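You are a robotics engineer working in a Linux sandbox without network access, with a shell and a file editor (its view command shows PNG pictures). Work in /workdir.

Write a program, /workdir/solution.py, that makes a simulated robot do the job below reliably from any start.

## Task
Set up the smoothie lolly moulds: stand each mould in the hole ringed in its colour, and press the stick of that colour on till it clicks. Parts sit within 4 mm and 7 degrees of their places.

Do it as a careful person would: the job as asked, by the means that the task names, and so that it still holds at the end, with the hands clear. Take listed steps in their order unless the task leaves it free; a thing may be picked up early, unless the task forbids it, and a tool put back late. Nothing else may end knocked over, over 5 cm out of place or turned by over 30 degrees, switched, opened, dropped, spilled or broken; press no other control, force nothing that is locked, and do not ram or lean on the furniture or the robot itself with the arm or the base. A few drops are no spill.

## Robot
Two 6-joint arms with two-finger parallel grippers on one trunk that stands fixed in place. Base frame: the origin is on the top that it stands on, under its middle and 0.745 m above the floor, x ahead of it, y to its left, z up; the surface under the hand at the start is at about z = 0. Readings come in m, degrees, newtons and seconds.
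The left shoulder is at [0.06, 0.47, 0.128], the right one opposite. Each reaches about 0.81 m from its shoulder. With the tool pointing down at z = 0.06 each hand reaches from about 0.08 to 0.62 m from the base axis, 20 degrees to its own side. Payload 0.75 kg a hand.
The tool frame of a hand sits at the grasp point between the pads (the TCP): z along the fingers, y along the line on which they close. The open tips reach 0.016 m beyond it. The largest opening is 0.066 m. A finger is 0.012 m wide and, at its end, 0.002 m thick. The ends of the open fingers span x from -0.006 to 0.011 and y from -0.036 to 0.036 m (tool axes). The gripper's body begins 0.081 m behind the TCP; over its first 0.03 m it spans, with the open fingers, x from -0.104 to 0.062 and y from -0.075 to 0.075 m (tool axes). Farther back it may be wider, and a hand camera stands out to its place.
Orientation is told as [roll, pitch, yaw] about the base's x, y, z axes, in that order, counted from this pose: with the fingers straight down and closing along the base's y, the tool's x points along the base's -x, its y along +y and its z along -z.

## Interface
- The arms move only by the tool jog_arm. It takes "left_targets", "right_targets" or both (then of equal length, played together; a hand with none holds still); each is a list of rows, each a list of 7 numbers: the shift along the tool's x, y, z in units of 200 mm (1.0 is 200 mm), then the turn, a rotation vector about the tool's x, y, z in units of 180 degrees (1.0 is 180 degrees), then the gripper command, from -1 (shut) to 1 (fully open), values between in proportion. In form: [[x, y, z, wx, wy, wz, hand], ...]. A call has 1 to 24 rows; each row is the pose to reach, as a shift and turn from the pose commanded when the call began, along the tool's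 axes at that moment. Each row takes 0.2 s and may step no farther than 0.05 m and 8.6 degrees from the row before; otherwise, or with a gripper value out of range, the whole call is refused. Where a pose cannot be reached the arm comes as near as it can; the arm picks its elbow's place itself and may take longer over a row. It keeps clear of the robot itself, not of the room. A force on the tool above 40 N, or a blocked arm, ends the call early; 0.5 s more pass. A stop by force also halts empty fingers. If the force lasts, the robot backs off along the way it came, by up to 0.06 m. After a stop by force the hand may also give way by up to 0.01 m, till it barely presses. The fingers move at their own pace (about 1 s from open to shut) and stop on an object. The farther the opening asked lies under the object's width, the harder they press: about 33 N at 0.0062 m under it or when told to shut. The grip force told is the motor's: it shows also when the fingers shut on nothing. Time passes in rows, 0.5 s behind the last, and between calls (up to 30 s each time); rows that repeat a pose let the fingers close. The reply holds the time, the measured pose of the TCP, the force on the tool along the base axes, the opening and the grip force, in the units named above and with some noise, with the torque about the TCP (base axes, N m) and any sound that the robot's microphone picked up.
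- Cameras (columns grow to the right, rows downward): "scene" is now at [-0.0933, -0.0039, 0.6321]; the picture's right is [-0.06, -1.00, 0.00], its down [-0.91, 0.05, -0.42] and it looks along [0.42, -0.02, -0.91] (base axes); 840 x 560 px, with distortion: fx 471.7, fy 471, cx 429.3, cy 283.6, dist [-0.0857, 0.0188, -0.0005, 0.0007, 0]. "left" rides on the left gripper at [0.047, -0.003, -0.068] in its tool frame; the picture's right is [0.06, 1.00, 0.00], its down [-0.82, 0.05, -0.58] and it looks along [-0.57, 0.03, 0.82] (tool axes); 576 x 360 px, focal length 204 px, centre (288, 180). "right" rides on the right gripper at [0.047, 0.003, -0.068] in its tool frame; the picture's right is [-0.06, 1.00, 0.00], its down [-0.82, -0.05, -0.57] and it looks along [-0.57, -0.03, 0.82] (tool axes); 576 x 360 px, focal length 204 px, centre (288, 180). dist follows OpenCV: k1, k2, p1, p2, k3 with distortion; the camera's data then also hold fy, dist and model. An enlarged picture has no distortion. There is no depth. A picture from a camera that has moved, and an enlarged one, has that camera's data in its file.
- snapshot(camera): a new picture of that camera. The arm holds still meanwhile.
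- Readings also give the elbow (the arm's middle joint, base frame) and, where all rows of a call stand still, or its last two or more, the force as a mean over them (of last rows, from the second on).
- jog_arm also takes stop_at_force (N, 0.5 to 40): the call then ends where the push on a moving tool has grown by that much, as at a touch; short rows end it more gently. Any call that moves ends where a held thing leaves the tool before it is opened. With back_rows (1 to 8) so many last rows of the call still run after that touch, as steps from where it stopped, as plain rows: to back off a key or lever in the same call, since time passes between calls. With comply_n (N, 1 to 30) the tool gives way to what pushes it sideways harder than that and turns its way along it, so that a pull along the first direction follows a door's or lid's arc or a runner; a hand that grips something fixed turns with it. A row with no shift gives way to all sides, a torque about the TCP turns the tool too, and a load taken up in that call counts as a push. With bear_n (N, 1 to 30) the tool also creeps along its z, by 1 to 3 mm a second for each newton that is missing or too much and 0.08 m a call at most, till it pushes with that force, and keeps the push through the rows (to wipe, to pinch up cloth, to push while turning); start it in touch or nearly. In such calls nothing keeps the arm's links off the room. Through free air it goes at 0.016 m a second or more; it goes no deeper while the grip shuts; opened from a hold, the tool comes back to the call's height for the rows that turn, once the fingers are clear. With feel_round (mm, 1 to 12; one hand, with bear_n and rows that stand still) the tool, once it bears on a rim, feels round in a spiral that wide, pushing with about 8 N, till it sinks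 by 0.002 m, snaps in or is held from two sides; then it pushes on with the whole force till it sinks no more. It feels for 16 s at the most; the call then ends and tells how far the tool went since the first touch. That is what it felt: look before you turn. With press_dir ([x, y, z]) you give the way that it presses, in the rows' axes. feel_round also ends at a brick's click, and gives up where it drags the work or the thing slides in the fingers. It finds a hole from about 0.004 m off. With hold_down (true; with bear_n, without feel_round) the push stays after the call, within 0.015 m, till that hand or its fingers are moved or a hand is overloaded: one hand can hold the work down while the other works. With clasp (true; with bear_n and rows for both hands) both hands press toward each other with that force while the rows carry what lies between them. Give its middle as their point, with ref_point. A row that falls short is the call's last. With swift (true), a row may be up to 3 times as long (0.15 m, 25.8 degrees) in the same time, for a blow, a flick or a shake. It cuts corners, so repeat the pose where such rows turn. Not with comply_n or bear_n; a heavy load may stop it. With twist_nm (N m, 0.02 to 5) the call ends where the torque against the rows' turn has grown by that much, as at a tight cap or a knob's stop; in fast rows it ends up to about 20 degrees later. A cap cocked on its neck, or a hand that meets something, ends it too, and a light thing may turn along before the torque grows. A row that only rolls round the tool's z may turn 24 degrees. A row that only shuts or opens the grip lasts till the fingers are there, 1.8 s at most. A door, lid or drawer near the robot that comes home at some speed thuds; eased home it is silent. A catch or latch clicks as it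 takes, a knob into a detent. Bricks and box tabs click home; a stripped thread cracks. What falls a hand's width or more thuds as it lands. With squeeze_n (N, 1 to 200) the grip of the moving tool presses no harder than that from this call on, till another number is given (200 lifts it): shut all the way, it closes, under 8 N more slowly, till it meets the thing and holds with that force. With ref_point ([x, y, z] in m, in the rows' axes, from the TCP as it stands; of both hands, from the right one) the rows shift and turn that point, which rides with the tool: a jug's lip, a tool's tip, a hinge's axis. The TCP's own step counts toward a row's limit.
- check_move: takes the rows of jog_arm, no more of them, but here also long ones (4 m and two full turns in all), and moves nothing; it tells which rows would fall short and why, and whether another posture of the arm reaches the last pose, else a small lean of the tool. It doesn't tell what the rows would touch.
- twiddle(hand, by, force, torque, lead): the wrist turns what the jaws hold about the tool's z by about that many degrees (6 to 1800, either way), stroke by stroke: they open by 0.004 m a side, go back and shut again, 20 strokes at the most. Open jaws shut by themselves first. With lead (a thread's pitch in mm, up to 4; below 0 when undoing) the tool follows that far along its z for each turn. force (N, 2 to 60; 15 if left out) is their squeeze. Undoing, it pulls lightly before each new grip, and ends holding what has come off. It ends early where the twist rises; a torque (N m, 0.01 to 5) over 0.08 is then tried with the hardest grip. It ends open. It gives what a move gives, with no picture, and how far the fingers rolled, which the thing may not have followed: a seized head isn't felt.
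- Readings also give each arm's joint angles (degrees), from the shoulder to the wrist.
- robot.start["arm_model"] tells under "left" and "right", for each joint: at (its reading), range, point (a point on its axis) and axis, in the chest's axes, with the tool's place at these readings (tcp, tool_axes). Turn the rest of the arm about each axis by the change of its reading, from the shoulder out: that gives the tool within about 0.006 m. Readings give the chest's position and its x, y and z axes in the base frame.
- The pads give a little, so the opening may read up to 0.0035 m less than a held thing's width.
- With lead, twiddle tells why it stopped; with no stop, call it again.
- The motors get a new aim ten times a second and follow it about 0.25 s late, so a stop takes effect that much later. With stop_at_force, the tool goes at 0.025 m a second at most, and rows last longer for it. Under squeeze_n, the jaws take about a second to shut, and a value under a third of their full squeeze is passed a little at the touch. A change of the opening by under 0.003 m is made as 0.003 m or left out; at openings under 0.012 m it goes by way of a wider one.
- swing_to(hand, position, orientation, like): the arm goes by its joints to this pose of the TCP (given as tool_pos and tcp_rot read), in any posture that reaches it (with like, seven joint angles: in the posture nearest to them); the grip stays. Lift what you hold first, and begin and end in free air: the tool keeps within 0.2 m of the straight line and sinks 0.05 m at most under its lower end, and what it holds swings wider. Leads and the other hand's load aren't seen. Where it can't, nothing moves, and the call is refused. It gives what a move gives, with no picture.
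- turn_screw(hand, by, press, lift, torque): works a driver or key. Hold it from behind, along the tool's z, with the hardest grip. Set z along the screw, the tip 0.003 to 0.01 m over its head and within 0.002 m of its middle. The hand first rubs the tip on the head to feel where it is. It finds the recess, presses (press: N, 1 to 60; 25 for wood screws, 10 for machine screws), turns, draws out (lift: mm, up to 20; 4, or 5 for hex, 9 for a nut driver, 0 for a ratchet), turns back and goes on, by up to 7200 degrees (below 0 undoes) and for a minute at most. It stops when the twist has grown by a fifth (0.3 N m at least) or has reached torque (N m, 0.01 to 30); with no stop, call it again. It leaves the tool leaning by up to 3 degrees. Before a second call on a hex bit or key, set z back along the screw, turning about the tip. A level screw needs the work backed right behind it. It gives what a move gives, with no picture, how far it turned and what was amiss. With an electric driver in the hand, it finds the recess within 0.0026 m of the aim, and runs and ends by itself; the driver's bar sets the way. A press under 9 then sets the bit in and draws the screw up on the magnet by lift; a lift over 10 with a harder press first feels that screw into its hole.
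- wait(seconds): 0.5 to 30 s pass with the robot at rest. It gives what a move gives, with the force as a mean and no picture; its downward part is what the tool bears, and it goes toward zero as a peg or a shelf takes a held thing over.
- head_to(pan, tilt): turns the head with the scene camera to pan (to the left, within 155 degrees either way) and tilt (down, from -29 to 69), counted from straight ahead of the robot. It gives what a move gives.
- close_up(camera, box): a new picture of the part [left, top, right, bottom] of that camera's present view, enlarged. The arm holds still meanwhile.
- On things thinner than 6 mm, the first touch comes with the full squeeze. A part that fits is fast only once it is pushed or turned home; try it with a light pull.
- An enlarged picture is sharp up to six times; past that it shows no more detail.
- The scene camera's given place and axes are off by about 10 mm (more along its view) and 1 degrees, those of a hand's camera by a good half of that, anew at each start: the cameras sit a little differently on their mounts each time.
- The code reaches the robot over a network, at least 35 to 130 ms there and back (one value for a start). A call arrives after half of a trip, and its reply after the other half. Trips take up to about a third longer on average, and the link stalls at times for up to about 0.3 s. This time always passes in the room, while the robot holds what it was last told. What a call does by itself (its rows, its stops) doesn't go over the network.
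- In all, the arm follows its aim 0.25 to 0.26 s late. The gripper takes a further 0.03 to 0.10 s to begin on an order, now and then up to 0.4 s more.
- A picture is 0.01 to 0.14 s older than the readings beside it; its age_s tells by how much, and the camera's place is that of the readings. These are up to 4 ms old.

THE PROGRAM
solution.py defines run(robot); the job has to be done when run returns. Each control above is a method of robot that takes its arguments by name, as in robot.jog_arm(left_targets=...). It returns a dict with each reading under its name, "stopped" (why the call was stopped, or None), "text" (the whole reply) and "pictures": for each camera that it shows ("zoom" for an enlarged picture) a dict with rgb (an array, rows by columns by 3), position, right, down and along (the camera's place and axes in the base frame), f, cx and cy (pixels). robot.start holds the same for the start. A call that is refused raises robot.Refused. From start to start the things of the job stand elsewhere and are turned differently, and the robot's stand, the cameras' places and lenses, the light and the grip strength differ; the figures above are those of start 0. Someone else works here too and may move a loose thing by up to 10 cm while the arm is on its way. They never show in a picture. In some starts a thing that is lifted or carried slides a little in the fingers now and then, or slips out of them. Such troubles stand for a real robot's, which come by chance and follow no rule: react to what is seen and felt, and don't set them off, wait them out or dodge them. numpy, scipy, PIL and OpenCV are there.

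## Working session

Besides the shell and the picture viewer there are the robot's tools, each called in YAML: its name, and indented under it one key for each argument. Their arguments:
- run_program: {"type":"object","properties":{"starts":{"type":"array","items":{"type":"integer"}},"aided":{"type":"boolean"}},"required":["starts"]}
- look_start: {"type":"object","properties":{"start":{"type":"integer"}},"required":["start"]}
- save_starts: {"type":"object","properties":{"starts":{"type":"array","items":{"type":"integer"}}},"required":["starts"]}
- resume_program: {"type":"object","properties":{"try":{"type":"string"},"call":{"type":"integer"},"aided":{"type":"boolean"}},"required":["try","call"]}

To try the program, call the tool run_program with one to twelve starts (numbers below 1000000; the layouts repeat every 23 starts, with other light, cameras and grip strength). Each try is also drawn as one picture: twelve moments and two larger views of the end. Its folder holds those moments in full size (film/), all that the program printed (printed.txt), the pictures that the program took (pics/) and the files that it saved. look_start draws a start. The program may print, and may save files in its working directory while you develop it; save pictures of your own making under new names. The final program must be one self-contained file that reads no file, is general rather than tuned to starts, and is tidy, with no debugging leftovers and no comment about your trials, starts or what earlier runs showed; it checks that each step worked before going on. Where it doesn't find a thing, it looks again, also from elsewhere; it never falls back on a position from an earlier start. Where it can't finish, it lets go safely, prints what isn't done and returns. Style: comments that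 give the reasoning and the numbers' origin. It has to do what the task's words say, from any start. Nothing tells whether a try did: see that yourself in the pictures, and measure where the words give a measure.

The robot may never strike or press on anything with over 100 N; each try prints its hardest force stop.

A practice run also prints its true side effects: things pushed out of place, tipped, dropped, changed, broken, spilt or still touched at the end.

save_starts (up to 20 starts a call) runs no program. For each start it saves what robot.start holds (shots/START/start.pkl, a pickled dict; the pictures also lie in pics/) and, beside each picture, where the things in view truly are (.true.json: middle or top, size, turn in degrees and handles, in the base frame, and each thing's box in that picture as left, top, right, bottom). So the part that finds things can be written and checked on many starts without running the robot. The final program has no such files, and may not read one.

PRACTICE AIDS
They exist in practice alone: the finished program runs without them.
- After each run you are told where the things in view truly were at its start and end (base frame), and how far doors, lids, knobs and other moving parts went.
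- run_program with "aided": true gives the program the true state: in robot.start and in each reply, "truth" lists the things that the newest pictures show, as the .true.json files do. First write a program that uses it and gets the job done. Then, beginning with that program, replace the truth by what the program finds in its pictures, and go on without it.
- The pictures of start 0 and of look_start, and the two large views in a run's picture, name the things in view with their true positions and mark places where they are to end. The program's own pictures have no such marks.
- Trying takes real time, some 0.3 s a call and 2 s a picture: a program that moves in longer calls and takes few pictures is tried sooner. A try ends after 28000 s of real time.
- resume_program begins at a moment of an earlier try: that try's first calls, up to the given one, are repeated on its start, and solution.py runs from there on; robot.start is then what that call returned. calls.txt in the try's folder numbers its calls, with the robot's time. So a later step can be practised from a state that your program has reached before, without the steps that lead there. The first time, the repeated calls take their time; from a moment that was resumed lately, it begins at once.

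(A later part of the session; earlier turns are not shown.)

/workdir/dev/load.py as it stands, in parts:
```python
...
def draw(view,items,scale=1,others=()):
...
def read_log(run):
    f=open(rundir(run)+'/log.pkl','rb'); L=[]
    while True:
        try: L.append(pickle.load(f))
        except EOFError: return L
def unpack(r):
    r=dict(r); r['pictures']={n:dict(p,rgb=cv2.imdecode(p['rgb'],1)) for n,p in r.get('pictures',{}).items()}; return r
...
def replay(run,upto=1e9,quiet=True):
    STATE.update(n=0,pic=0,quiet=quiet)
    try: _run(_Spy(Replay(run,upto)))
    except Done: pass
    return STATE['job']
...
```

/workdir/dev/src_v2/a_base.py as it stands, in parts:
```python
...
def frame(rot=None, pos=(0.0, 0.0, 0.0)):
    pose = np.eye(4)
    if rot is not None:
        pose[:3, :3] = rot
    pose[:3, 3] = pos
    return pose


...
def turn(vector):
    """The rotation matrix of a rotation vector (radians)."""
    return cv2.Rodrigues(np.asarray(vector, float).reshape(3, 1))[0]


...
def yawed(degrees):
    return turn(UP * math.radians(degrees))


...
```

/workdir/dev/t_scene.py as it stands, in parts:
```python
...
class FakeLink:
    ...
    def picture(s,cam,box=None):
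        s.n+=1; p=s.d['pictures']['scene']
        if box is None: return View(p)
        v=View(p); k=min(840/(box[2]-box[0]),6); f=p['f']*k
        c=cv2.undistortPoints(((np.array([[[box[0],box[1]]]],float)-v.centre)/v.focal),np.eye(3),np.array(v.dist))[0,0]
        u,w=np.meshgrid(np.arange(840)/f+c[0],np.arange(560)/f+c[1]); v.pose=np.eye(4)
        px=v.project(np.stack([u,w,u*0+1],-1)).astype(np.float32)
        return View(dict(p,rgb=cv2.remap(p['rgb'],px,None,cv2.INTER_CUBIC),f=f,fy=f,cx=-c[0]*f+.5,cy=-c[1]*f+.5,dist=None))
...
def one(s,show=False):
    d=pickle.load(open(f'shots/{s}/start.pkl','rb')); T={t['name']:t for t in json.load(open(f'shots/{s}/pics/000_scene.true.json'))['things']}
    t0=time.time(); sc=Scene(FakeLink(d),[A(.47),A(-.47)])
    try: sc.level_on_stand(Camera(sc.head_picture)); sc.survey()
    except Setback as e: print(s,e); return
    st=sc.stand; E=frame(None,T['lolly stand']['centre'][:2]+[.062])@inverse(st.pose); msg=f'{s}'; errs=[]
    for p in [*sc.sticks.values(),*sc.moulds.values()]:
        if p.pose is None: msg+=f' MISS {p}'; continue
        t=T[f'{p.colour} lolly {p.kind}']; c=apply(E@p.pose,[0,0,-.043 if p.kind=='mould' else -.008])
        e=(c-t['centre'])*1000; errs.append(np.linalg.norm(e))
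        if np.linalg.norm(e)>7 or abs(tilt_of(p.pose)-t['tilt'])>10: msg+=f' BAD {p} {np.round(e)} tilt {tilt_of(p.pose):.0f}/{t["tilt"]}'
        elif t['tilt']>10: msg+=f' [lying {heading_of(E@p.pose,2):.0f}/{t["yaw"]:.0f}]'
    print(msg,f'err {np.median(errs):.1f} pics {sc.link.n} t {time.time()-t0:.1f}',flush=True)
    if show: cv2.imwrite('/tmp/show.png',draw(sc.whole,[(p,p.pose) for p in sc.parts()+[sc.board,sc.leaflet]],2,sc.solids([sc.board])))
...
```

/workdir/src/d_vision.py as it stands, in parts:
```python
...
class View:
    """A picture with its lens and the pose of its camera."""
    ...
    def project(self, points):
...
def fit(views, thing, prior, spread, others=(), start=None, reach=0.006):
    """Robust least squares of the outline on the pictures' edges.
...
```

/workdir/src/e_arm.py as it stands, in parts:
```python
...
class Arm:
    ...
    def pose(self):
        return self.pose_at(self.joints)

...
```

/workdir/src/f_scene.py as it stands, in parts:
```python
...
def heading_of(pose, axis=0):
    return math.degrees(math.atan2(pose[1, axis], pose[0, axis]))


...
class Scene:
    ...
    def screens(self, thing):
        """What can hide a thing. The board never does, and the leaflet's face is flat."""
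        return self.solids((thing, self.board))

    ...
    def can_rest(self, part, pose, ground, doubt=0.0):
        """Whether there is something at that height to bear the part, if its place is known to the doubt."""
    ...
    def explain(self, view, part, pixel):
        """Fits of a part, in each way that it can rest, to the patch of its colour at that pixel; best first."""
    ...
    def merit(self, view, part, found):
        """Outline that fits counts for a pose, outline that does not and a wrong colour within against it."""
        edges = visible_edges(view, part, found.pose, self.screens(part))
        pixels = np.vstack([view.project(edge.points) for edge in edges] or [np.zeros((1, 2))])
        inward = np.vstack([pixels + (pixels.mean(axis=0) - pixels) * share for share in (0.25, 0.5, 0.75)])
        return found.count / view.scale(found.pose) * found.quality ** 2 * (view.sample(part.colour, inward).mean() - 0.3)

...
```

View /tmp/show.png

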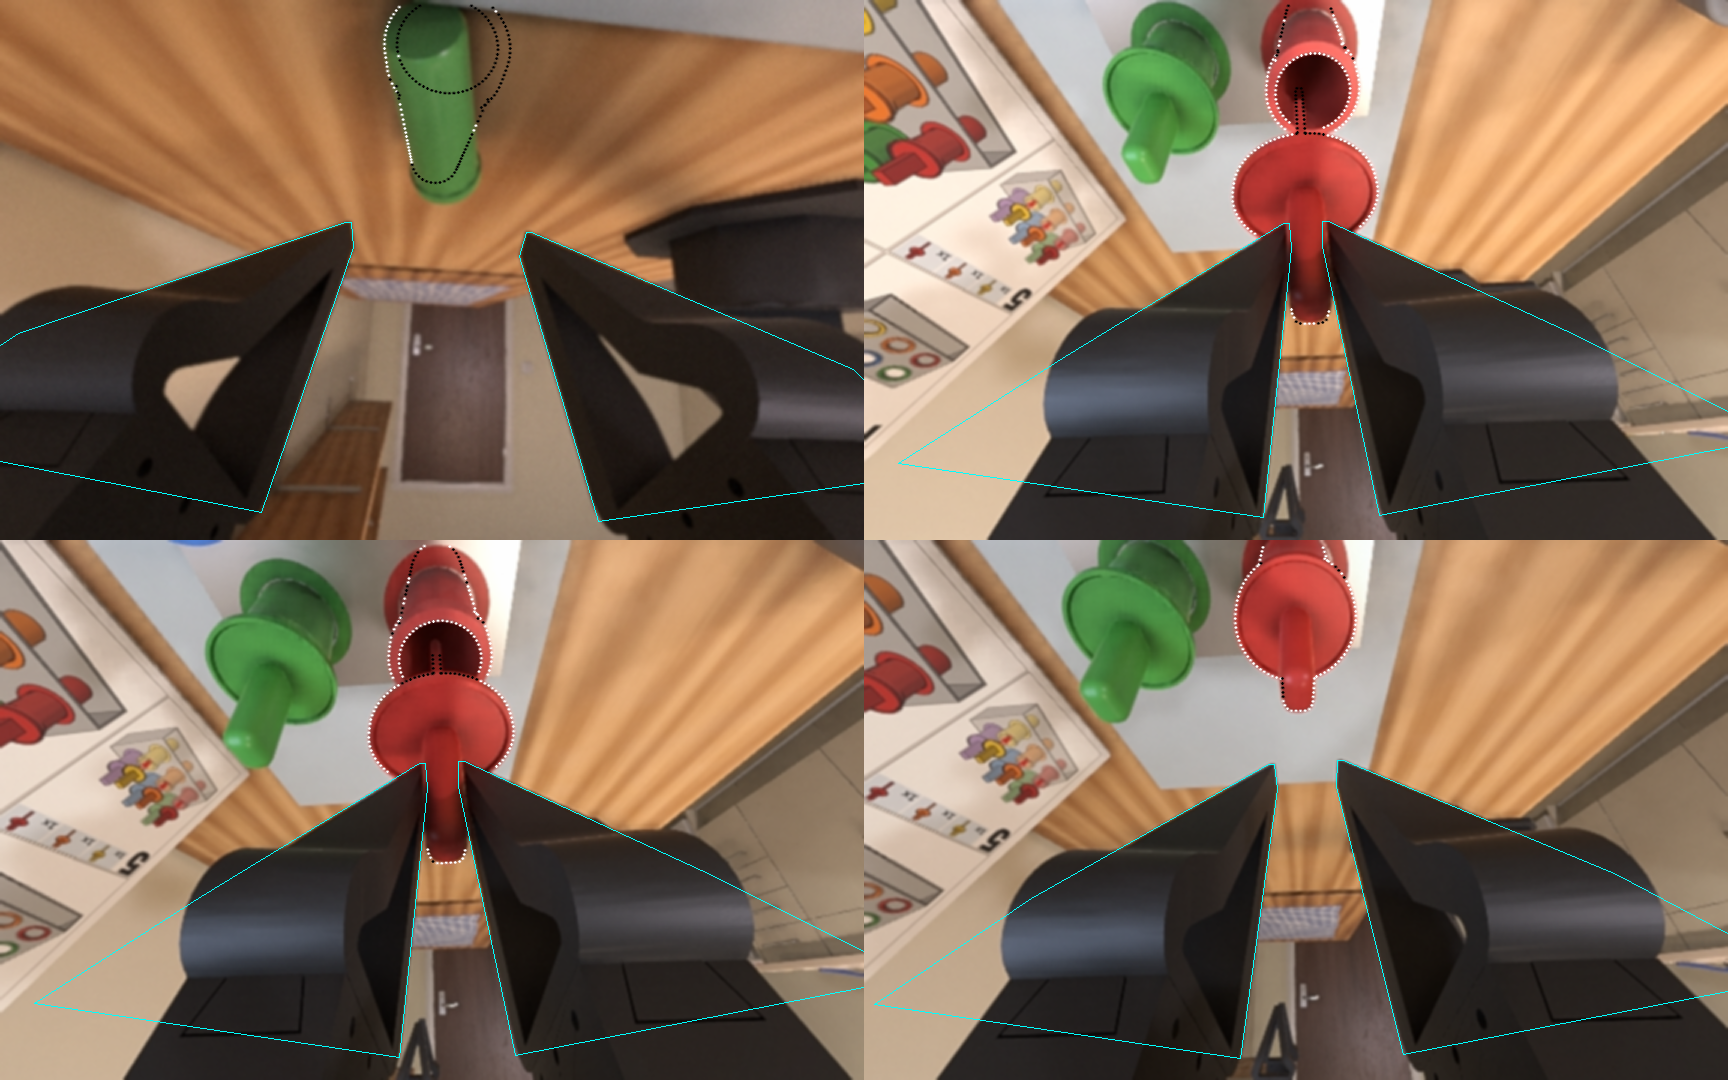

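```bash
cd /workdir/dev; grep "green-mould" ../runs/017_start82/dbg.txt | head -8 | cut -c1-170; python3 - <<'E'
from load import *
for run,a,b,h in (('17_82',381,399,'right'),('17_80',333,348,'right')):
    L=read_log(run)
    for n in range(a,b):
        r=L[n][2]; T={t['name']:t for t in r.get('truth') or [] if isinstance(t,dict)}
        f=lambda t:(t['centre'],t['tilt'],t['foot_top_z']) if t else None
        print(n,L[n][0],(L[n][1] or {}).get('bear_n'),r.get(h+'_tool_pos'),r.get(h+'_tcp_rot'),r.get(h+'_width'),r.get(h+'_wrist_force'),f(T.get('red lolly stick')),f(T.get('red lolly mould')))
E
cd ..; grep -hE "pressed|entered" runs/017_*/dbg.txt | sed 's/^\[[^]]*\] //' | paste -sd' ' | sed 's/entered/\n/g' | cut -c1-150 | sort -k8 | awk 'NR%1==0' | paste - - | expand -t 70 | head -40
```

```text
[15 p13] locate green-mould None 0 1
[19 p17] locate green-mould None 0 1
[59 p37] locate green-mould q0.38 n69 tilt84.8 TRUE-err[ 2.3  1.8 -0.5] t85 0.001507 1
[60 p38] locate green-mould q0.36 n64 tilt84.8 TRUE-err[ 2.6  1.9 -0.5] t85 0.001189 1
[63 p40] locate green-mould None 0 1
[64 p41] locate green-mould None 0 1
[67 p43] locate green-mould None 0 1
[68 p44] locate green-mould q0.36 n100 tilt85.1 TRUE-err[ 0.6  2.2 -0.1] t85 0.002158 1
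381 snapshot None None None None None ([0.293, -0.284, 0.143], 1, [0.09, 0.196]) ([0.242, 0.038, 0.061], 0, [0.018, 0.104])
382 jog_arm None [0.2435, 0.051, 0.1952] [-5.7, -23.0, 92.1] 0.0111 [-5.2, -14.7, -5.2] ([0.247, 0.039, 0.16], 3, [0.105, 0.214]) ([0.242, 0.038, 0.061], 0, [0.018, 0.104])
383 snapshot None None None None None ([0.248, 0.039, 0.16], 3, [0.105, 0.214]) ([0.242, 0.038, 0.061], 0, [0.018, 0.104])
384 jog_arm None [0.239, 0.0501, 0.1971] [-4.5, -22.7, 91.9] 0.0111 [0.4, 1.6, -6.0] ([0.242, 0.038, 0.162], 3, [0.108, 0.217]) ([0.242, 0.038, 0.061], 0, [0.018, 0.104])
385 jog_arm None [0.2394, 0.0514, 0.1722] [-5.0, -23.6, 92.3] 0.0111 [1.1, 1.9, 5.8] ([0.243, 0.04, 0.137], 4, [0.082, 0.192]) ([0.242, 0.038, 0.061], 0, [0.018, 0.104])
386 snapshot None None None None None ([0.243, 0.04, 0.137], 4, [0.082, 0.191]) ([0.242, 0.038, 0.061], 0, [0.018, 0.104])
387 jog_arm None [0.2389, 0.0503, 0.1431] [-4.6, -22.1, 92.8] 0.0111 [1.1, 1.2, 4.0] ([0.243, 0.038, 0.108], 3, [0.054, 0.162]) ([0.242, 0.038, 0.061], 0, [0.018, 0.104])
388 jog_arm None [0.2382, 0.0503, 0.1404] [-4.4, -22.2, 92.6] 0.0111 [1.2, 3.4, 4.4] ([0.242, 0.038, 0.105], 3, [0.051, 0.159]) ([0.242, 0.038, 0.061], 0, [0.018, 0.104])
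389 jog_arm None [0.2379, 0.0501, 0.1402] [-4.3, -22.2, 92.6] 0.0111 [-2.3, -7.9, -2.3] ([0.242, 0.038, 0.105], 3, [0.051, 0.159]) ([0.242, 0.038, 0.061], 0, [0.018, 0.104])
390 jog_arm None [0.2374, 0.0501, 0.1399] [-4.8, -22.0, 92.7] 0.0111 [-1.7, -5.9, -1.8] ([0.242, 0.038, 0.105], 2, [0.051, 0.159]) ([0.242, 0.038, 0.061], 0, [0.018, 0.104])
391 jog_arm None [0.2365, 0.0504, 0.1406] [-4.7, -21.8, 92.6] 0.0111 [-3.0, -9.6, -4.2] ([0.241, 0.038, 0.105], 2, [0.051, 0.159]) ([0.242, 0.038, 0.061], 0, [0.018, 0.104])
392 jog_arm None [0.2363, 0.0525, 0.14] [-5.0, -22.5, 93.3] 0.0111 [1.1, 3.7, 4.2] ([0.241, 0.041, 0.105], 3, [0.05, 0.159]) ([0.242, 0.038, 0.061], 0, [0.018, 0.104])
393 jog_arm 12 [0.2386, 0.0545, 0.1337] [-5.3, -24.1, 93.2] 0.0111 [1.3, 3.4, 16.2] ([0.244, 0.042, 0.099], 2, [0.045, 0.152]) ([0.243, 0.039, 0.061], 3, [0.017, 0.105])
394 jog_arm 20 [0.2386, 0.057, 0.1333] [-5.6, -25.5, 93.0] 0.0111 [0.6, 0.5, 21.3] ([0.244, 0.044, 0.099], 1, [0.045, 0.153]) ([0.243, 0.039, 0.062], 6, [0.016, 0.107])
395 jog_arm 30 [0.2374, 0.0647, 0.1277] [-6.2, -28.2, 93.0] 0.0112 [1.3, 8.0, 30.3] ([0.243, 0.047, 0.097], 13, [0.04, 0.155]) ([0.243, 0.039, 0.062], 13, [0.014, 0.11])
396 jog_arm 1 [0.234, 0.06, 0.1277] [-5.6, -24.8, 94.3] 0.0111 [-1.7, -0.8, 5.2] ([0.24, 0.043, 0.098], 9, [0.041, 0.155]) ([0.241, 0.038, 0.062], 9, [0.015, 0.109])
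397 jog_arm None [0.2343, 0.0591, 0.1264] [-5.3, -24.5, 93.6] 0.0201 [0.2, 3.6, 8.9] ([0.242, 0.043, 0.098], 8, [0.042, 0.154]) ([0.242, 0.038, 0.062], 8, [0.015, 0.109])
398 jog_arm None [0.2389, 0.0562, 0.1751] [-4.5, -22.4, 92.4] 0.0211 [1.0, 1.8, -6.5] ([0.243, 0.038, 0.097], 0, [0.044, 0.15]) ([0.243, 0.038, 0.061], 0, [0.018, 0.104])
333 snapshot None None None None None ([0.243, -0.064, 0.162], 2, [0.108, 0.216]) ([0.242, -0.062, 0.061], 0, [0.018, 0.104])
334 jog_arm None [0.2431, -0.0533, 0.1909] [-2.7, 1.6, 90.9] 0.0109 [-0.1, 1.5, -6.8] ([0.243, -0.061, 0.163], 1, [0.11, 0.217]) ([0.242, -0.062, 0.061], 0, [0.018, 0.104])
335 jog_arm None [0.2424, -0.0542, 0.1955] [-2.8, 1.3, 90.9] 0.0109 [2.4, 4.1, -3.8] ([0.243, -0.062, 0.168], 1, [0.114, 0.221]) ([0.242, -0.062, 0.061], 0, [0.018, 0.104])
336 jog_arm None [0.2406, -0.0554, 0.1612] [-2.8, 1.0, 90.9] 0.0109 [1.1, 2.5, 4.7] ([0.241, -0.063, 0.133], 1, [0.08, 0.187]) ([0.242, -0.062, 0.061], 0, [0.018, 0.104])
337 snapshot None None None None None ([0.241, -0.063, 0.133], 1, [0.08, 0.187]) ([0.242, -0.062, 0.061], 0, [0.018, 0.104])
338 jog_arm None [0.2412, -0.0539, 0.1343] [-2.6, 1.5, 91.1] 0.0109 [0.4, 1.6, 4.4] ([0.241, -0.062, 0.101], 1, [0.047, 0.155]) ([0.242, -0.062, 0.061], 0, [0.018, 0.104])
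339 jog_arm None [0.242, -0.0551, 0.1335] [-2.7, 1.9, 91.1] 0.0109 [-4.3, -10.4, -2.3] ([0.242, -0.064, 0.1], 2, [0.046, 0.154]) ([0.242, -0.063, 0.061], 1, [0.018, 0.104])
340 jog_arm None [0.2422, -0.0543, 0.133] [-2.8, 1.8, 91.6] 0.0109 [-0.9, -1.7, -0.1] ([0.242, -0.063, 0.1], 2, [0.046, 0.154]) ([0.242, -0.062, 0.061], 0, [0.018, 0.104])
341 jog_arm None [0.2417, -0.0549, 0.1344] [-2.7, 2.0, 91.5] 0.0109 [-0.3, -1.2, -7.0] ([0.242, -0.063, 0.101], 2, [0.047, 0.155]) ([0.242, -0.062, 0.061], 0, [0.018, 0.104])
342 jog_arm None [0.2421, -0.0535, 0.1346] [-2.8, 1.5, 91.3] 0.0109 [3.4, 6.1, -1.8] ([0.242, -0.062, 0.101], 2, [0.048, 0.155]) ([0.242, -0.062, 0.061], 0, [0.018, 0.104])
343 jog_arm None [0.2421, -0.0547, 0.1314] [-2.9, 1.1, 91.1] 0.0109 [4.7, 14.0, 4.1] ([0.242, -0.063, 0.098], 1, [0.045, 0.152]) ([0.242, -0.062, 0.061], 0, [0.018, 0.104])
344 jog_arm 12 [0.2417, -0.0537, 0.1304] [-3.3, -0.4, 91.0] 0.0109 [2.3, 5.9, 16.1] ([0.242, -0.061, 0.097], 0, [0.044, 0.15]) ([0.242, -0.061, 0.061], 0, [0.018, 0.104])
345 jog_arm 1 [0.2418, -0.0547, 0.1303] [-3.2, -0.2, 91.0] 0.0109 [-0.8, -0.6, 8.5] ([0.242, -0.062, 0.097], 0, [0.044, 0.15]) ([0.242, -0.062, 0.061], 0, [0.018, 0.104])
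346 jog_arm None [0.2423, -0.0551, 0.1263] [-3.0, 0.4, 90.8] 0.0208 [-1.5, -5.0, 0.3] ([0.242, -0.063, 0.097], 0, [0.044, 0.15]) ([0.242, -0.063, 0.061], 0, [0.018, 0.104])
347 jog_arm None [0.2431, -0.0566, 0.186] [-3.2, 0.6, 90.1] 0.0208 [-1.0, -0.9, -6.2] ([0.242, -0.063, 0.097], 0, [0.044, 0.15]) ([0.242, -0.063, 0.061], 0, [0.018, 0.104])
                                                                       [-0.3  1.2  6.3] pressed 12 [0.6 2.  0. ] {'snap'} 
 [-1.3  1.3  5.7] pressed 12 [-1.   3.9  0.1] {'snap'}                 [-0.7 -0.9  2.9] pressed 12 [-0.9  1.8  0.2] {'snap'} 
 [0.  0.1 1.7] pressed 12 [-0.   2.7  0.2] {'snap'}                    [-0.  -0.1  4.4] pressed 12 [ 0.6  0.3 -0.6] {'snap'} 
 [0.  0.1 4.4] pressed 12 [0.8 2.  0.3] {'snap'}                       [-0.4 -0.4  4.1] pressed 12 [ 0.1  0.4 -0.8] {'snap'} 
 [-0.   2.2  7.3] pressed 12 [ 0.4  1.  -0.4] {'snap'}                 [ 0.  -0.7  4.1] pressed 12 [-0.5  1.2  0.3] {'snap'} 
 [0.6 0.1 5.5] pressed 12 [ 2.3  1.5 -0.4] {'snap'}                    [-0.5 -0.3  3.8] pressed 12 [ 0.1  1.6 -0.5] {'snap'} 
 [0.3 0.7 4.6] pressed 12 [ 0.7  1.7 -0.1] {'snap'}                    [1.7 1.4 6.3] pressed 12 [ 1.4  1.7 -0.2] {'snap'} 
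 [1.  2.2 7.1] pressed 12 [ 1.2  1.8 -0.1] {'snap'}                    [-0.8  0.8  2.7] pressed 12 [ 0.5  2.2 -0.3] {'snap'} 
 [-0.3 -0.8  6.1] pressed 12 [ 0.2  2.6 -0. ] {'snap'}                 [0.  1.4 6. ] pressed 12 [1.  2.6 0. ] {'snap'} 
 [0.4 0.4 5.1] pressed 12 [ 1.9  2.7 -0.1] {'snap'}                    [-0.1  0.4  3.5] pressed 12 [ 0.8  3.2 -0.1] {'snap'} 
 [0.3 1.5 4.3] pressed 12 [ 0.6  3.3 -0.1] {'snap'}                    [0.3 1.5 7.1] pressed 12 [ 1.7  3.3 -0.1] {'snap'} 
 [-0.4 -0.   5.6] pressed 12 [ 0.5 -0.1  0.2] {'snap'}                 [-0.3 -0.5  5.4] pressed 12 [-0.5  0.9 -0.1] {'snap'} 
 [-0.4  1.2  5.9] pressed 12 [-0.3  1.3 -0.3] {'snap'}                 [-0.9 -0.3  2.2] pressed 12 [-0.3  1.3 -0.5] {'snap'} 
 [-0.8 -1.   5.2] pressed 12 [ 0.7 -2.1  0. ] {'snap'}                 [ 0.5 -0.4  3.5] pressed 12 [ 0.   1.5 -0. ] {'snap'} 
 [-0.3  0.1  5.6] pressed 12 [1.1 0.6 0.1] {'snap'}                    [0.  0.4 3.3] pressed 12 [1.3 2.5 0.1] {'snap'} 
 [0.2 0.4 3.7] pressed 12 [1.1 2.7 0.1] {'snap'}                       [0.8 0.4 4.7] pressed 12 [1.9 2.1 0.1] {'snap'} 
 [1.1 0.7 4.9] pressed 12 [0.9 1.7 0.1] {'snap'}                       [ 0.3 -0.4  2.8] pressed 12 [ 0.3  0.6 -0. ] {'snap'} 
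 [1.  1.1 6.9] pressed 12 [1.1 1.4 0.3] {'snap'}                       [0.1 0.  6.1] pressed 12 [0.8 2.7 0.3] {'snap'} 
 [0.1 0.8 5.3] pressed 12 [0.  2.8 0.3] {'snap'}                       [0.2 0.5 2.5] pressed 12 [0.1 0.9 0.3] {'snap'} 
 [ 0.  -0.3  4.3] pressed 12 [ 0.4  1.7 -0.1] {'snap'}                 [-0.9 -0.1  3.8] pressed 12 [0.2 2.3 0.4] {'snap'} 
 [ 1.2 -0.3  5.8] pressed 12 [ 0.5  1.3 -0.6] {'snap'}                 [-0.2 -0.7  4.7] pressed 12 [0.6 0.8 0.5] {'snap'} 
 [0.2 0.  4.1] pressed 12 [0.9 1.9 0.5] {'snap'}                       [1.2 1.3 5.3] pressed 12 [1.5 1.5 0.5] {'snap'} 
 [-0.1  0.   2.9] pressed 12 [0.9 2.6 0.6] {'snap'}                    [ 0.8 -0.   4.5] pressed 12 [0.7 0.7 0.1] {'snap'} 
 [ 0.4 -0.9  4.5] pressed 12 [ 0.8  2.  -2.4] {'snap'}                 [ 0.8 -0.8  5.6] pressed 12 [ 0.8 -3.3  1. ] {'snap'} 
 [-0.1  0.9  3.9] pressed 12 [1.  2.6 0.8] {'snap'}                    [0.5 2.4 5.9] pressed 12 [1.5 3.4 0.8] {'snap'} 
 [-0.2 -1.9  5. ] pressed 12 [ 1.   0.8 -0.1] {'snap'}                 [ 0.1 -0.3  2.4] pressed 12 [ 1.1  2.4 -0.2] {'snap'} 
 [0.9 0.8 5.9] pressed 12 [0.7 2.8 1.2] set() pressed 20 [ 1.5  4.6 -0.4] {'snap'}                                                           [0.1 1.4 6.6] pressed 12 [1.1 2.8 1.3] set() pressed 20 [ 1.5  4.6 -1. ] {'snap'} 
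 [ 1.5 -0.2  3.2] pressed 12 [1.5 1.4 0. ] {'snap'}                    [-0.3  0.2  5. ] pressed 12 [0.8 1.5 0.5] {'snap'} 
 [ 0.5 -1.3  2.6] pressed 12 [1.1 1.6 0.3] {'snap'}                    [1.2 1.6 9. ] pressed 12 [0.6 1.7 0.1] {'snap'} 
 [-1.4  1.8  8.1] pressed 12 [1.4 3.8 1.7] set() pressed 20 [1.7 6.2 1.2] set() pressed 30 [ 1.4 13.9 -4.7] {'snap'}                         [ 0.4 -0.4  8.5] pressed 12 [0.5 2.2 0.1] {'snap'} 
 [0.4 0.4 4.8] pressed 12 [0.2 2.7 2.2] {'snap'}                       [ 0.2 -0.1  1.9] pressed 12 [0.8 2.5 0. ] {'snap'} 
 [-0.   0.5  5. ] pressed 12 [1.5 2.5 0.4] {'snap'}                    [0.8 1.1 5.6] pressed 12 [1.2 1.9 3.8] {'snap'} 
 [ 0.9 -0.5  5. ] pressed 12 [ 0.5  1.  -0.4] {'snap'}                 [ 0.6 -0.3  5. ] pressed 12 [ 1.9  3.  -0.3] {'snap'} 
 [ 0.  -0.1  7. ] pressed 12 [-0.3  0.8  5.9] {'snap'}                
```

```bash
cd /workdir/dev; grep "green-mould" ../runs/017_start82/dbg.txt | sed -n 8,20p | cut -c1-170; grep -n -E "head_to" ../runs/017_start82/calls.txt | head -20 | cut -c1-120; grep -c . ../runs/017_start82/calls.txt;  grep -E "locate .*(None|q0\.[0-6])" ../runs/017_*/dbg.txt | cut -c9-150 | grep -v start87
```

```text
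[68 p44] locate green-mould q0.36 n100 tilt85.1 TRUE-err[ 0.6  2.2 -0.1] t85 0.002158 1
[72 p47] locate green-mould None 0 2
[74 p49] locate green-mould None 0 2
[76 p50] locate green-mould None 0 0
[76 p50] locate green-mould None 0 0
[79 p51] locate green-mould None 0 0
[79 p51] locate green-mould None 0 0
[84 p55] locate green-mould q0.66 n52 tilt85.0 TRUE-err[-0.6  1.7 -0.1] t85 0.004456 4
[137 p67] carry green-mould left 2.208 [388.2 294.2  26.5] h-268/l45.0 [312.   41.6 104. ] h0/l-180.0
[140 p68] spot green-mould q0.26 n40 d[-0.2 -0.9  0.1] tilt85.0 TRUE-err[-0.8  0.8 -0.1] t85
[148 p73] confirm green-mould q0.42 n96 d[-4.  -4.1  0. ] tilt95.1 TRUE-err[-6.1 -2.3  7.5] t85
[158 p83] locate green-mould q0.82 n191 tilt85.3 TRUE-err[-0.2 -0.4  0.1] t85 0.02673 1
[158 p83] carry green-mould left 1.253 [378.4 371.4  23.7] h-257/l-35.0 [312.1  41.6 104. ] h0/l-180.0
57:57 101.4 s head_to
61:61 104.9 s head_to
65:65 108.4 s head_to
69:69 113.0 s head_to
75:75 119.0 s head_to
77:77 122.2 s head_to
469
017_start82/dbg.txt:[15 p13] locate green-mould None 0 1
017_start82/dbg.txt:[19 p17] locate green-mould None 0 1
017_start82/dbg.txt:[59 p37] locate green-mould q0.38 n69 tilt84.8 TRUE-err[ 2.3  1.8 -0.5] t85 0.001507 1
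017_start82/dbg.txt:[60 p38] locate green-mould q0.36 n64 tilt84.8 TRUE-err[ 2.6  1.9 -0.5] t85 0.001189 1
017_start82/dbg.txt:[63 p40] locate green-mould None 0 1
017_start82/dbg.txt:[64 p41] locate green-mould None 0 1
017_start82/dbg.txt:[67 p43] locate green-mould None 0 1
017_start82/dbg.txt:[68 p44] locate green-mould q0.36 n100 tilt85.1 TRUE-err[ 0.6  2.2 -0.1] t85 0.002158 1
017_start82/dbg.txt:[72 p47] locate green-mould None 0 2
017_start82/dbg.txt:[74 p49] locate green-mould None 0 2
017_start82/dbg.txt:[76 p50] locate green-mould None 0 0
017_start82/dbg.txt:[76 p50] locate green-mould None 0 0
017_start82/dbg.txt:[79 p51] locate green-mould None 0 0
017_start82/dbg.txt:[79 p51] locate green-mould None 0 0
017_start82/dbg.txt:[84 p55] locate green-mould q0.66 n52 tilt85.0 TRUE-err[-0.6  1.7 -0.1] t85 0.004456 4
```

View /workdir/runs/017_start82/pics/006_scene.png

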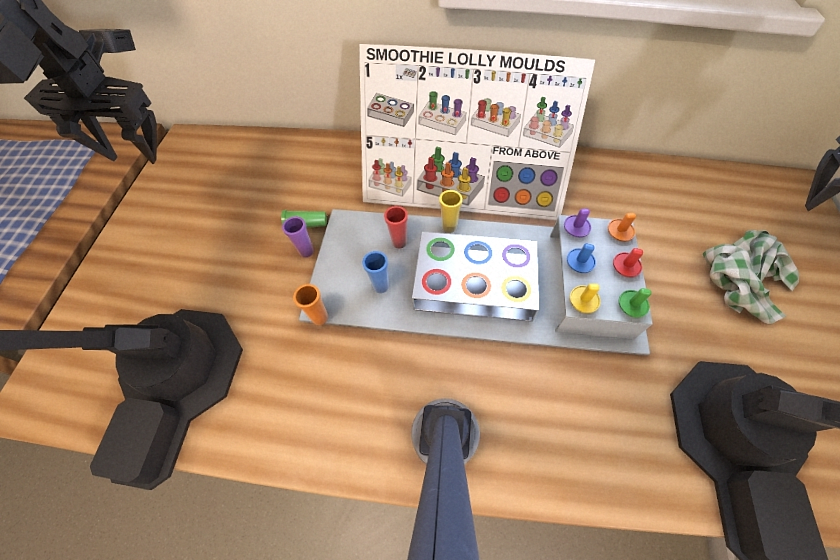

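View /workdir/runs/017_start87/pics/006_scene.png

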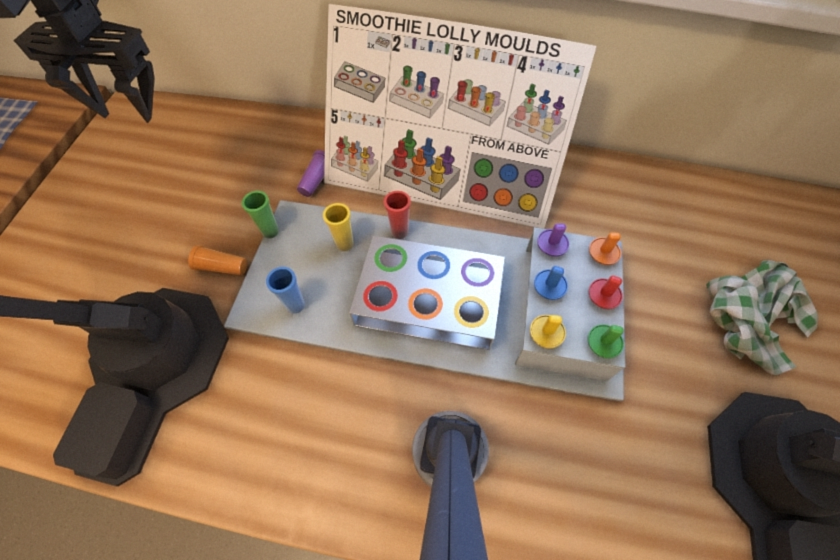

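```bash
cd /workdir/dev; cat t_scene.py; cat all_scene.sh; cat t_plan.py; cat > l87.py <<'E'
from load import *
import load
run=sys.argv[1]; upto=int(sys.argv[2])
job=replay(run,upto); sc=job.scene; L=read_log(run)
T={t['name']:t for t in L[0][2]['truth'] if isinstance(t,dict)}
print(sc.leaflet.pose, [ (k,v) for k,v in T.items() if 'leaf' in k or 'card' in k or 'mould' in k and v.get('tilt',0)>10])
ims=[]
for col,n in [a.split(':') for a in sys.argv[3:]]:
    n=int(n); part=sc.moulds[col]; part.pose=None
    v=View(list(unpack(L[n][2])['pictures'].values())[0]); v.pose=v.told@sc.correction
    t=T[col+' lolly mould']; st=T['lolly stand']
    c=sc.stand.pose[:3,3]+yawed(heading_of(sc.stand.pose))@(np.array(t['centre'])-np.r_[st['centre'][:2],.062])
    E=sc.explain(v,part,v.project(c)); print(col,n,[(round(m,4),round(f.quality,2),f.count,round(heading_of(f.pose,2))) for m,f in E])
    best=None
    for h in range(0,360,10):
        rot=yawed(h)@turn([0,math.radians(85),0]); pose=frame(rot,c+rot@[0,0,.043])
        f=fit([v],part,pose,(1,20,.008,.001),sc.screens(part),reach=.006)
        if best is None or f.count>best.count: best=f
    print('  oracle',round(best.quality,2),best.count,round(heading_of(best.pose,2)),best.pose[:3,3],sc.merit(v,part,best),sc.can_rest(part,best.pose,0.0,0.001))
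    im=draw(v,[(part,best.pose)]+[(part,f.pose) for m,f in E[:1]],1,sc.screens(part)); ims.append(im)
cv2.imwrite('/tmp/show.png',np.hstack(ims))
E
grep -E "^(1[2-9]|2[0-4]) " ../runs/017_start87/calls.txt | cut -c1-150; python3 l87.py 17_87 24 purple:13 orange:17
```

```text
from load import *
STATE['quiet']=True
class FakeLink:
    def __init__(s,d): s.d=d; s.n=0
    def picture(s,cam,box=None):
        s.n+=1; p=s.d['pictures']['scene']
        if box is None: return View(p)
        v=View(p); k=min(840/(box[2]-box[0]),6); f=p['f']*k
        c=cv2.undistortPoints(((np.array([[[box[0],box[1]]]],float)-v.centre)/v.focal),np.eye(3),np.array(v.dist))[0,0]
        u,w=np.meshgrid(np.arange(840)/f+c[0],np.arange(560)/f+c[1]); v.pose=np.eye(4)
        px=v.project(np.stack([u,w,u*0+1],-1)).astype(np.float32)
        return View(dict(p,rgb=cv2.remap(p['rgb'],px,None,cv2.INTER_CUBIC),f=f,fy=f,cx=-c[0]*f+.5,cy=-c[1]*f+.5,dist=None))
class A:
    def __init__(s,y): s.shoulder=np.array([.06,y,.128])
def one(s,show=False):
    d=pickle.load(open(f'shots/{s}/start.pkl','rb')); T={t['name']:t for t in json.load(open(f'shots/{s}/pics/000_scene.true.json'))['things']}
    t0=time.time(); sc=Scene(FakeLink(d),[A(.47),A(-.47)])
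    try: sc.level_on_stand(Camera(sc.head_picture)); sc.survey()
    except Setback as e: print(s,e); return
    st=sc.stand; E=frame(None,T['lolly stand']['centre'][:2]+[.062])@inverse(st.pose); msg=f'{s}'; errs=[]
    for p in [*sc.sticks.values(),*sc.moulds.values()]:
        if p.pose is None: msg+=f' MISS {p}'; continue
        t=T[f'{p.colour} lolly {p.kind}']; c=apply(E@p.pose,[0,0,-.043 if p.kind=='mould' else -.008])
        e=(c-t['centre'])*1000; errs.append(np.linalg.norm(e))
        if np.linalg.norm(e)>7 or abs(tilt_of(p.pose)-t['tilt'])>10: msg+=f' BAD {p} {np.round(e)} tilt {tilt_of(p.pose):.0f}/{t["tilt"]}'
        elif t['tilt']>10: msg+=f' [lying {heading_of(E@p.pose,2):.0f}/{t["yaw"]:.0f}]'
    print(msg,f'err {np.median(errs):.1f} pics {sc.link.n} t {time.time()-t0:.1f}',flush=True)
    if show: cv2.imwrite('/tmp/show.png',draw(sc.whole,[(p,p.pose) for p in sc.parts()+[sc.board,sc.leaflet]],2,sc.solids([sc.board])))
if __name__=='__main__':
    for s in map(int,sys.argv[1:]): one(s,len(sys.argv)==2)
cd /workdir; python3 dev/t_scene.py $(seq 1 2 39) > /tmp/a.txt 2>&1 & python3 dev/t_scene.py $(seq 0 2 38) > /tmp/b.txt 2>&1; wait; sort -n /tmp/a.txt /tmp/b.txt | sed -E 's/stand q.... board \[[^]]*\]( leaf \[[^]]*\] \S+ \S+)?//'
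from load import *
HO={'green':(.034,.068),'blue':(.034,0),'purple':(.034,-.068),'red':(-.034,.068),'orange':(-.034,0),'yellow':(-.034,-.068)}
HEAD={2:83,4:90,7:90,8:96,10:178,12:81,13:101,15:90,16:{'green':182,'orange':88},18:{'purple':-8,'orange':91},22:{'green':92,'blue':186}}
class R:
    class Refused(Exception): pass
    n=0
    def check_move(s,**k): R.n+=1; return dict(text='ok')
def setup(s):
    r=R(); r.start=pickle.load(open(f'shots/{s}/start.pkl','rb')); T={t['name']:t for t in json.load(open(f'shots/{s}/pics/000_scene.true.json'))['things']}
    j=Job(r); sc=j.scene; c=T['lolly stand']['centre']
    sc.stand=Stand(frame(None,c[:2]+[.062]),{k:np.r_[h,0] for k,h in HO.items()}); sc.board=board_at(frame(None,T['grey drying board']['centre'][:2]+[0]))
    L=T.get('lolly leaflet',dict(centre=[c[0]+.28,c[1],0],yaw=-90)); Y=yawed(L['yaw']+90)
    sc.leaflet=leaflet_at(frame(Y@turn([0,np.radians(29.2),0]),np.r_[L['centre'][:2],0]-Y[:,0]*.095))
    for k in COLOURS:
        t=T[f'{k} lolly stick']; sc.sticks[k].pose=frame(yawed((t['yaw']+45)%90-45),np.array(t['centre'])+[0,0,.008])
        t=T[f'{k} lolly mould']; Rr=np.eye(3)
        if t['tilt']>10:
            b=np.array(t['centre'])-sc.board.pose[:3,3]; h=t['yaw']+90
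            out=np.array([0,1,0]) if abs(b[1])>.31 else np.array([np.sign(b[0]),0,0])
            if yawed(h)[:,0]@out<0: h+=180
            if s==18 and k=="purple": h=-26
            Rr=yawed(h)@turn([0,np.radians(84.5),0])
        sc.moulds[k].pose=frame(Rr,np.array(t['centre'])+Rr[:,2]*.043)
    sc.find_rack(); return j
def desc(p):
    z=p[:3,2]; x=p[:3,0]; lean=angle_between(z,-UP)*(1 if x[2]<=0 else -1); return f'h{heading_of(p,1)-90:.0f}/l{lean:.0f}'
if __name__=='__main__':
  for s in map(int,sys.argv[1:]):
    j=setup(s); t0=time.time(); msg=f'{s} st{j.scene.stand.pose[:2,3]} views {[len(p.view_poses(7)) for p in j.handlers]}:'
    for it in range(20):
        todo=list(j.to_do())
        if not todo: break
        for p in todo:
            g,goal=j.plan(p)
            if g: break
            msg+=f' NO-{p.colour}-{p.kind}'
        else: break
        hold=inverse(g.pose)@p.pose; c,pl=goal.release(g.planner,g.width,hold)
        if g.cost+c>4 or goal.into is None or tilt_of(p.pose)>40: msg+=f' {p.colour[0]}{p.kind[0]}:{g.planner.arm.side[0]} {g.cost:.1f}+{c:.1f} w{g.width*1000:.0f} {desc(g.pose)}>{desc(pl)}'+(f' RELAY{goal.pose[:3,3]}' if goal.into is None else '')+';'
        p.pose=pl@hold
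        if p.kind=='stick' and goal.into: j.scene.join(goal.into,p)
    print(msg,'LEFT' if list(j.to_do()) else 'ok',f'{time.time()-t0:.0f}s',R.n); R.n=0
12 19.2 s close_up
13 20.1 s close_up
14 21.4 s close_up
15 22.6 s close_up
16 23.9 s close_up
17 25.4 s close_up
18 26.1 s close_up
19 26.5 s close_up
20 27.6 s close_up
21 28.8 s close_up
22 30.2 s close_up
23 30.9 s close_up
24 31.3 s close_up
[[ 0.9  0.1  0.5  0.4]
 [-0.1  1.  -0.   0.1]
 [-0.5  0.   0.9  0. ]
 [ 0.   0.   0.   1. ]] [('orange lolly mould', {'name': 'orange lolly mould', 'centre': [0.224, 0.431, 0.018], 'size': [0.042, 0.042, 0.086], 'yaw': 6.0, 'tilt': 85, 'foot_top_z': [-0.016, 0.051]}), ('purple lolly mould', {'name': 'purple lolly mould', 'centre': [0.441, 0.333, 0.018], 'size': [0.042, 0.042, 0.086], 'yaw': 64.0, 'tilt': 85, 'foot_top_z': [-0.012, 0.047]}), ('lolly leaflet', {'name': 'lolly leaflet', 'centre': [0.517, 0.098, 0.133], 'size': [0.42, 0.193, 0.265], 'yaw': -94.0, 'tilt': 0, 'foot_top_z': [0.0, 0.265]})]
purple 13 [(np.float64(0.0017), 0.42, 64, -10)]
  oracle 0.75 123 -9 [0.5 0.3 0. ] 0.010758250427315208 True
orange 17 [(np.float64(0.015), 0.72, 171, 91)]
  oracle 0.72 171 91 [0.2 0.5 0. ] 0.015023580345117696 True
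```

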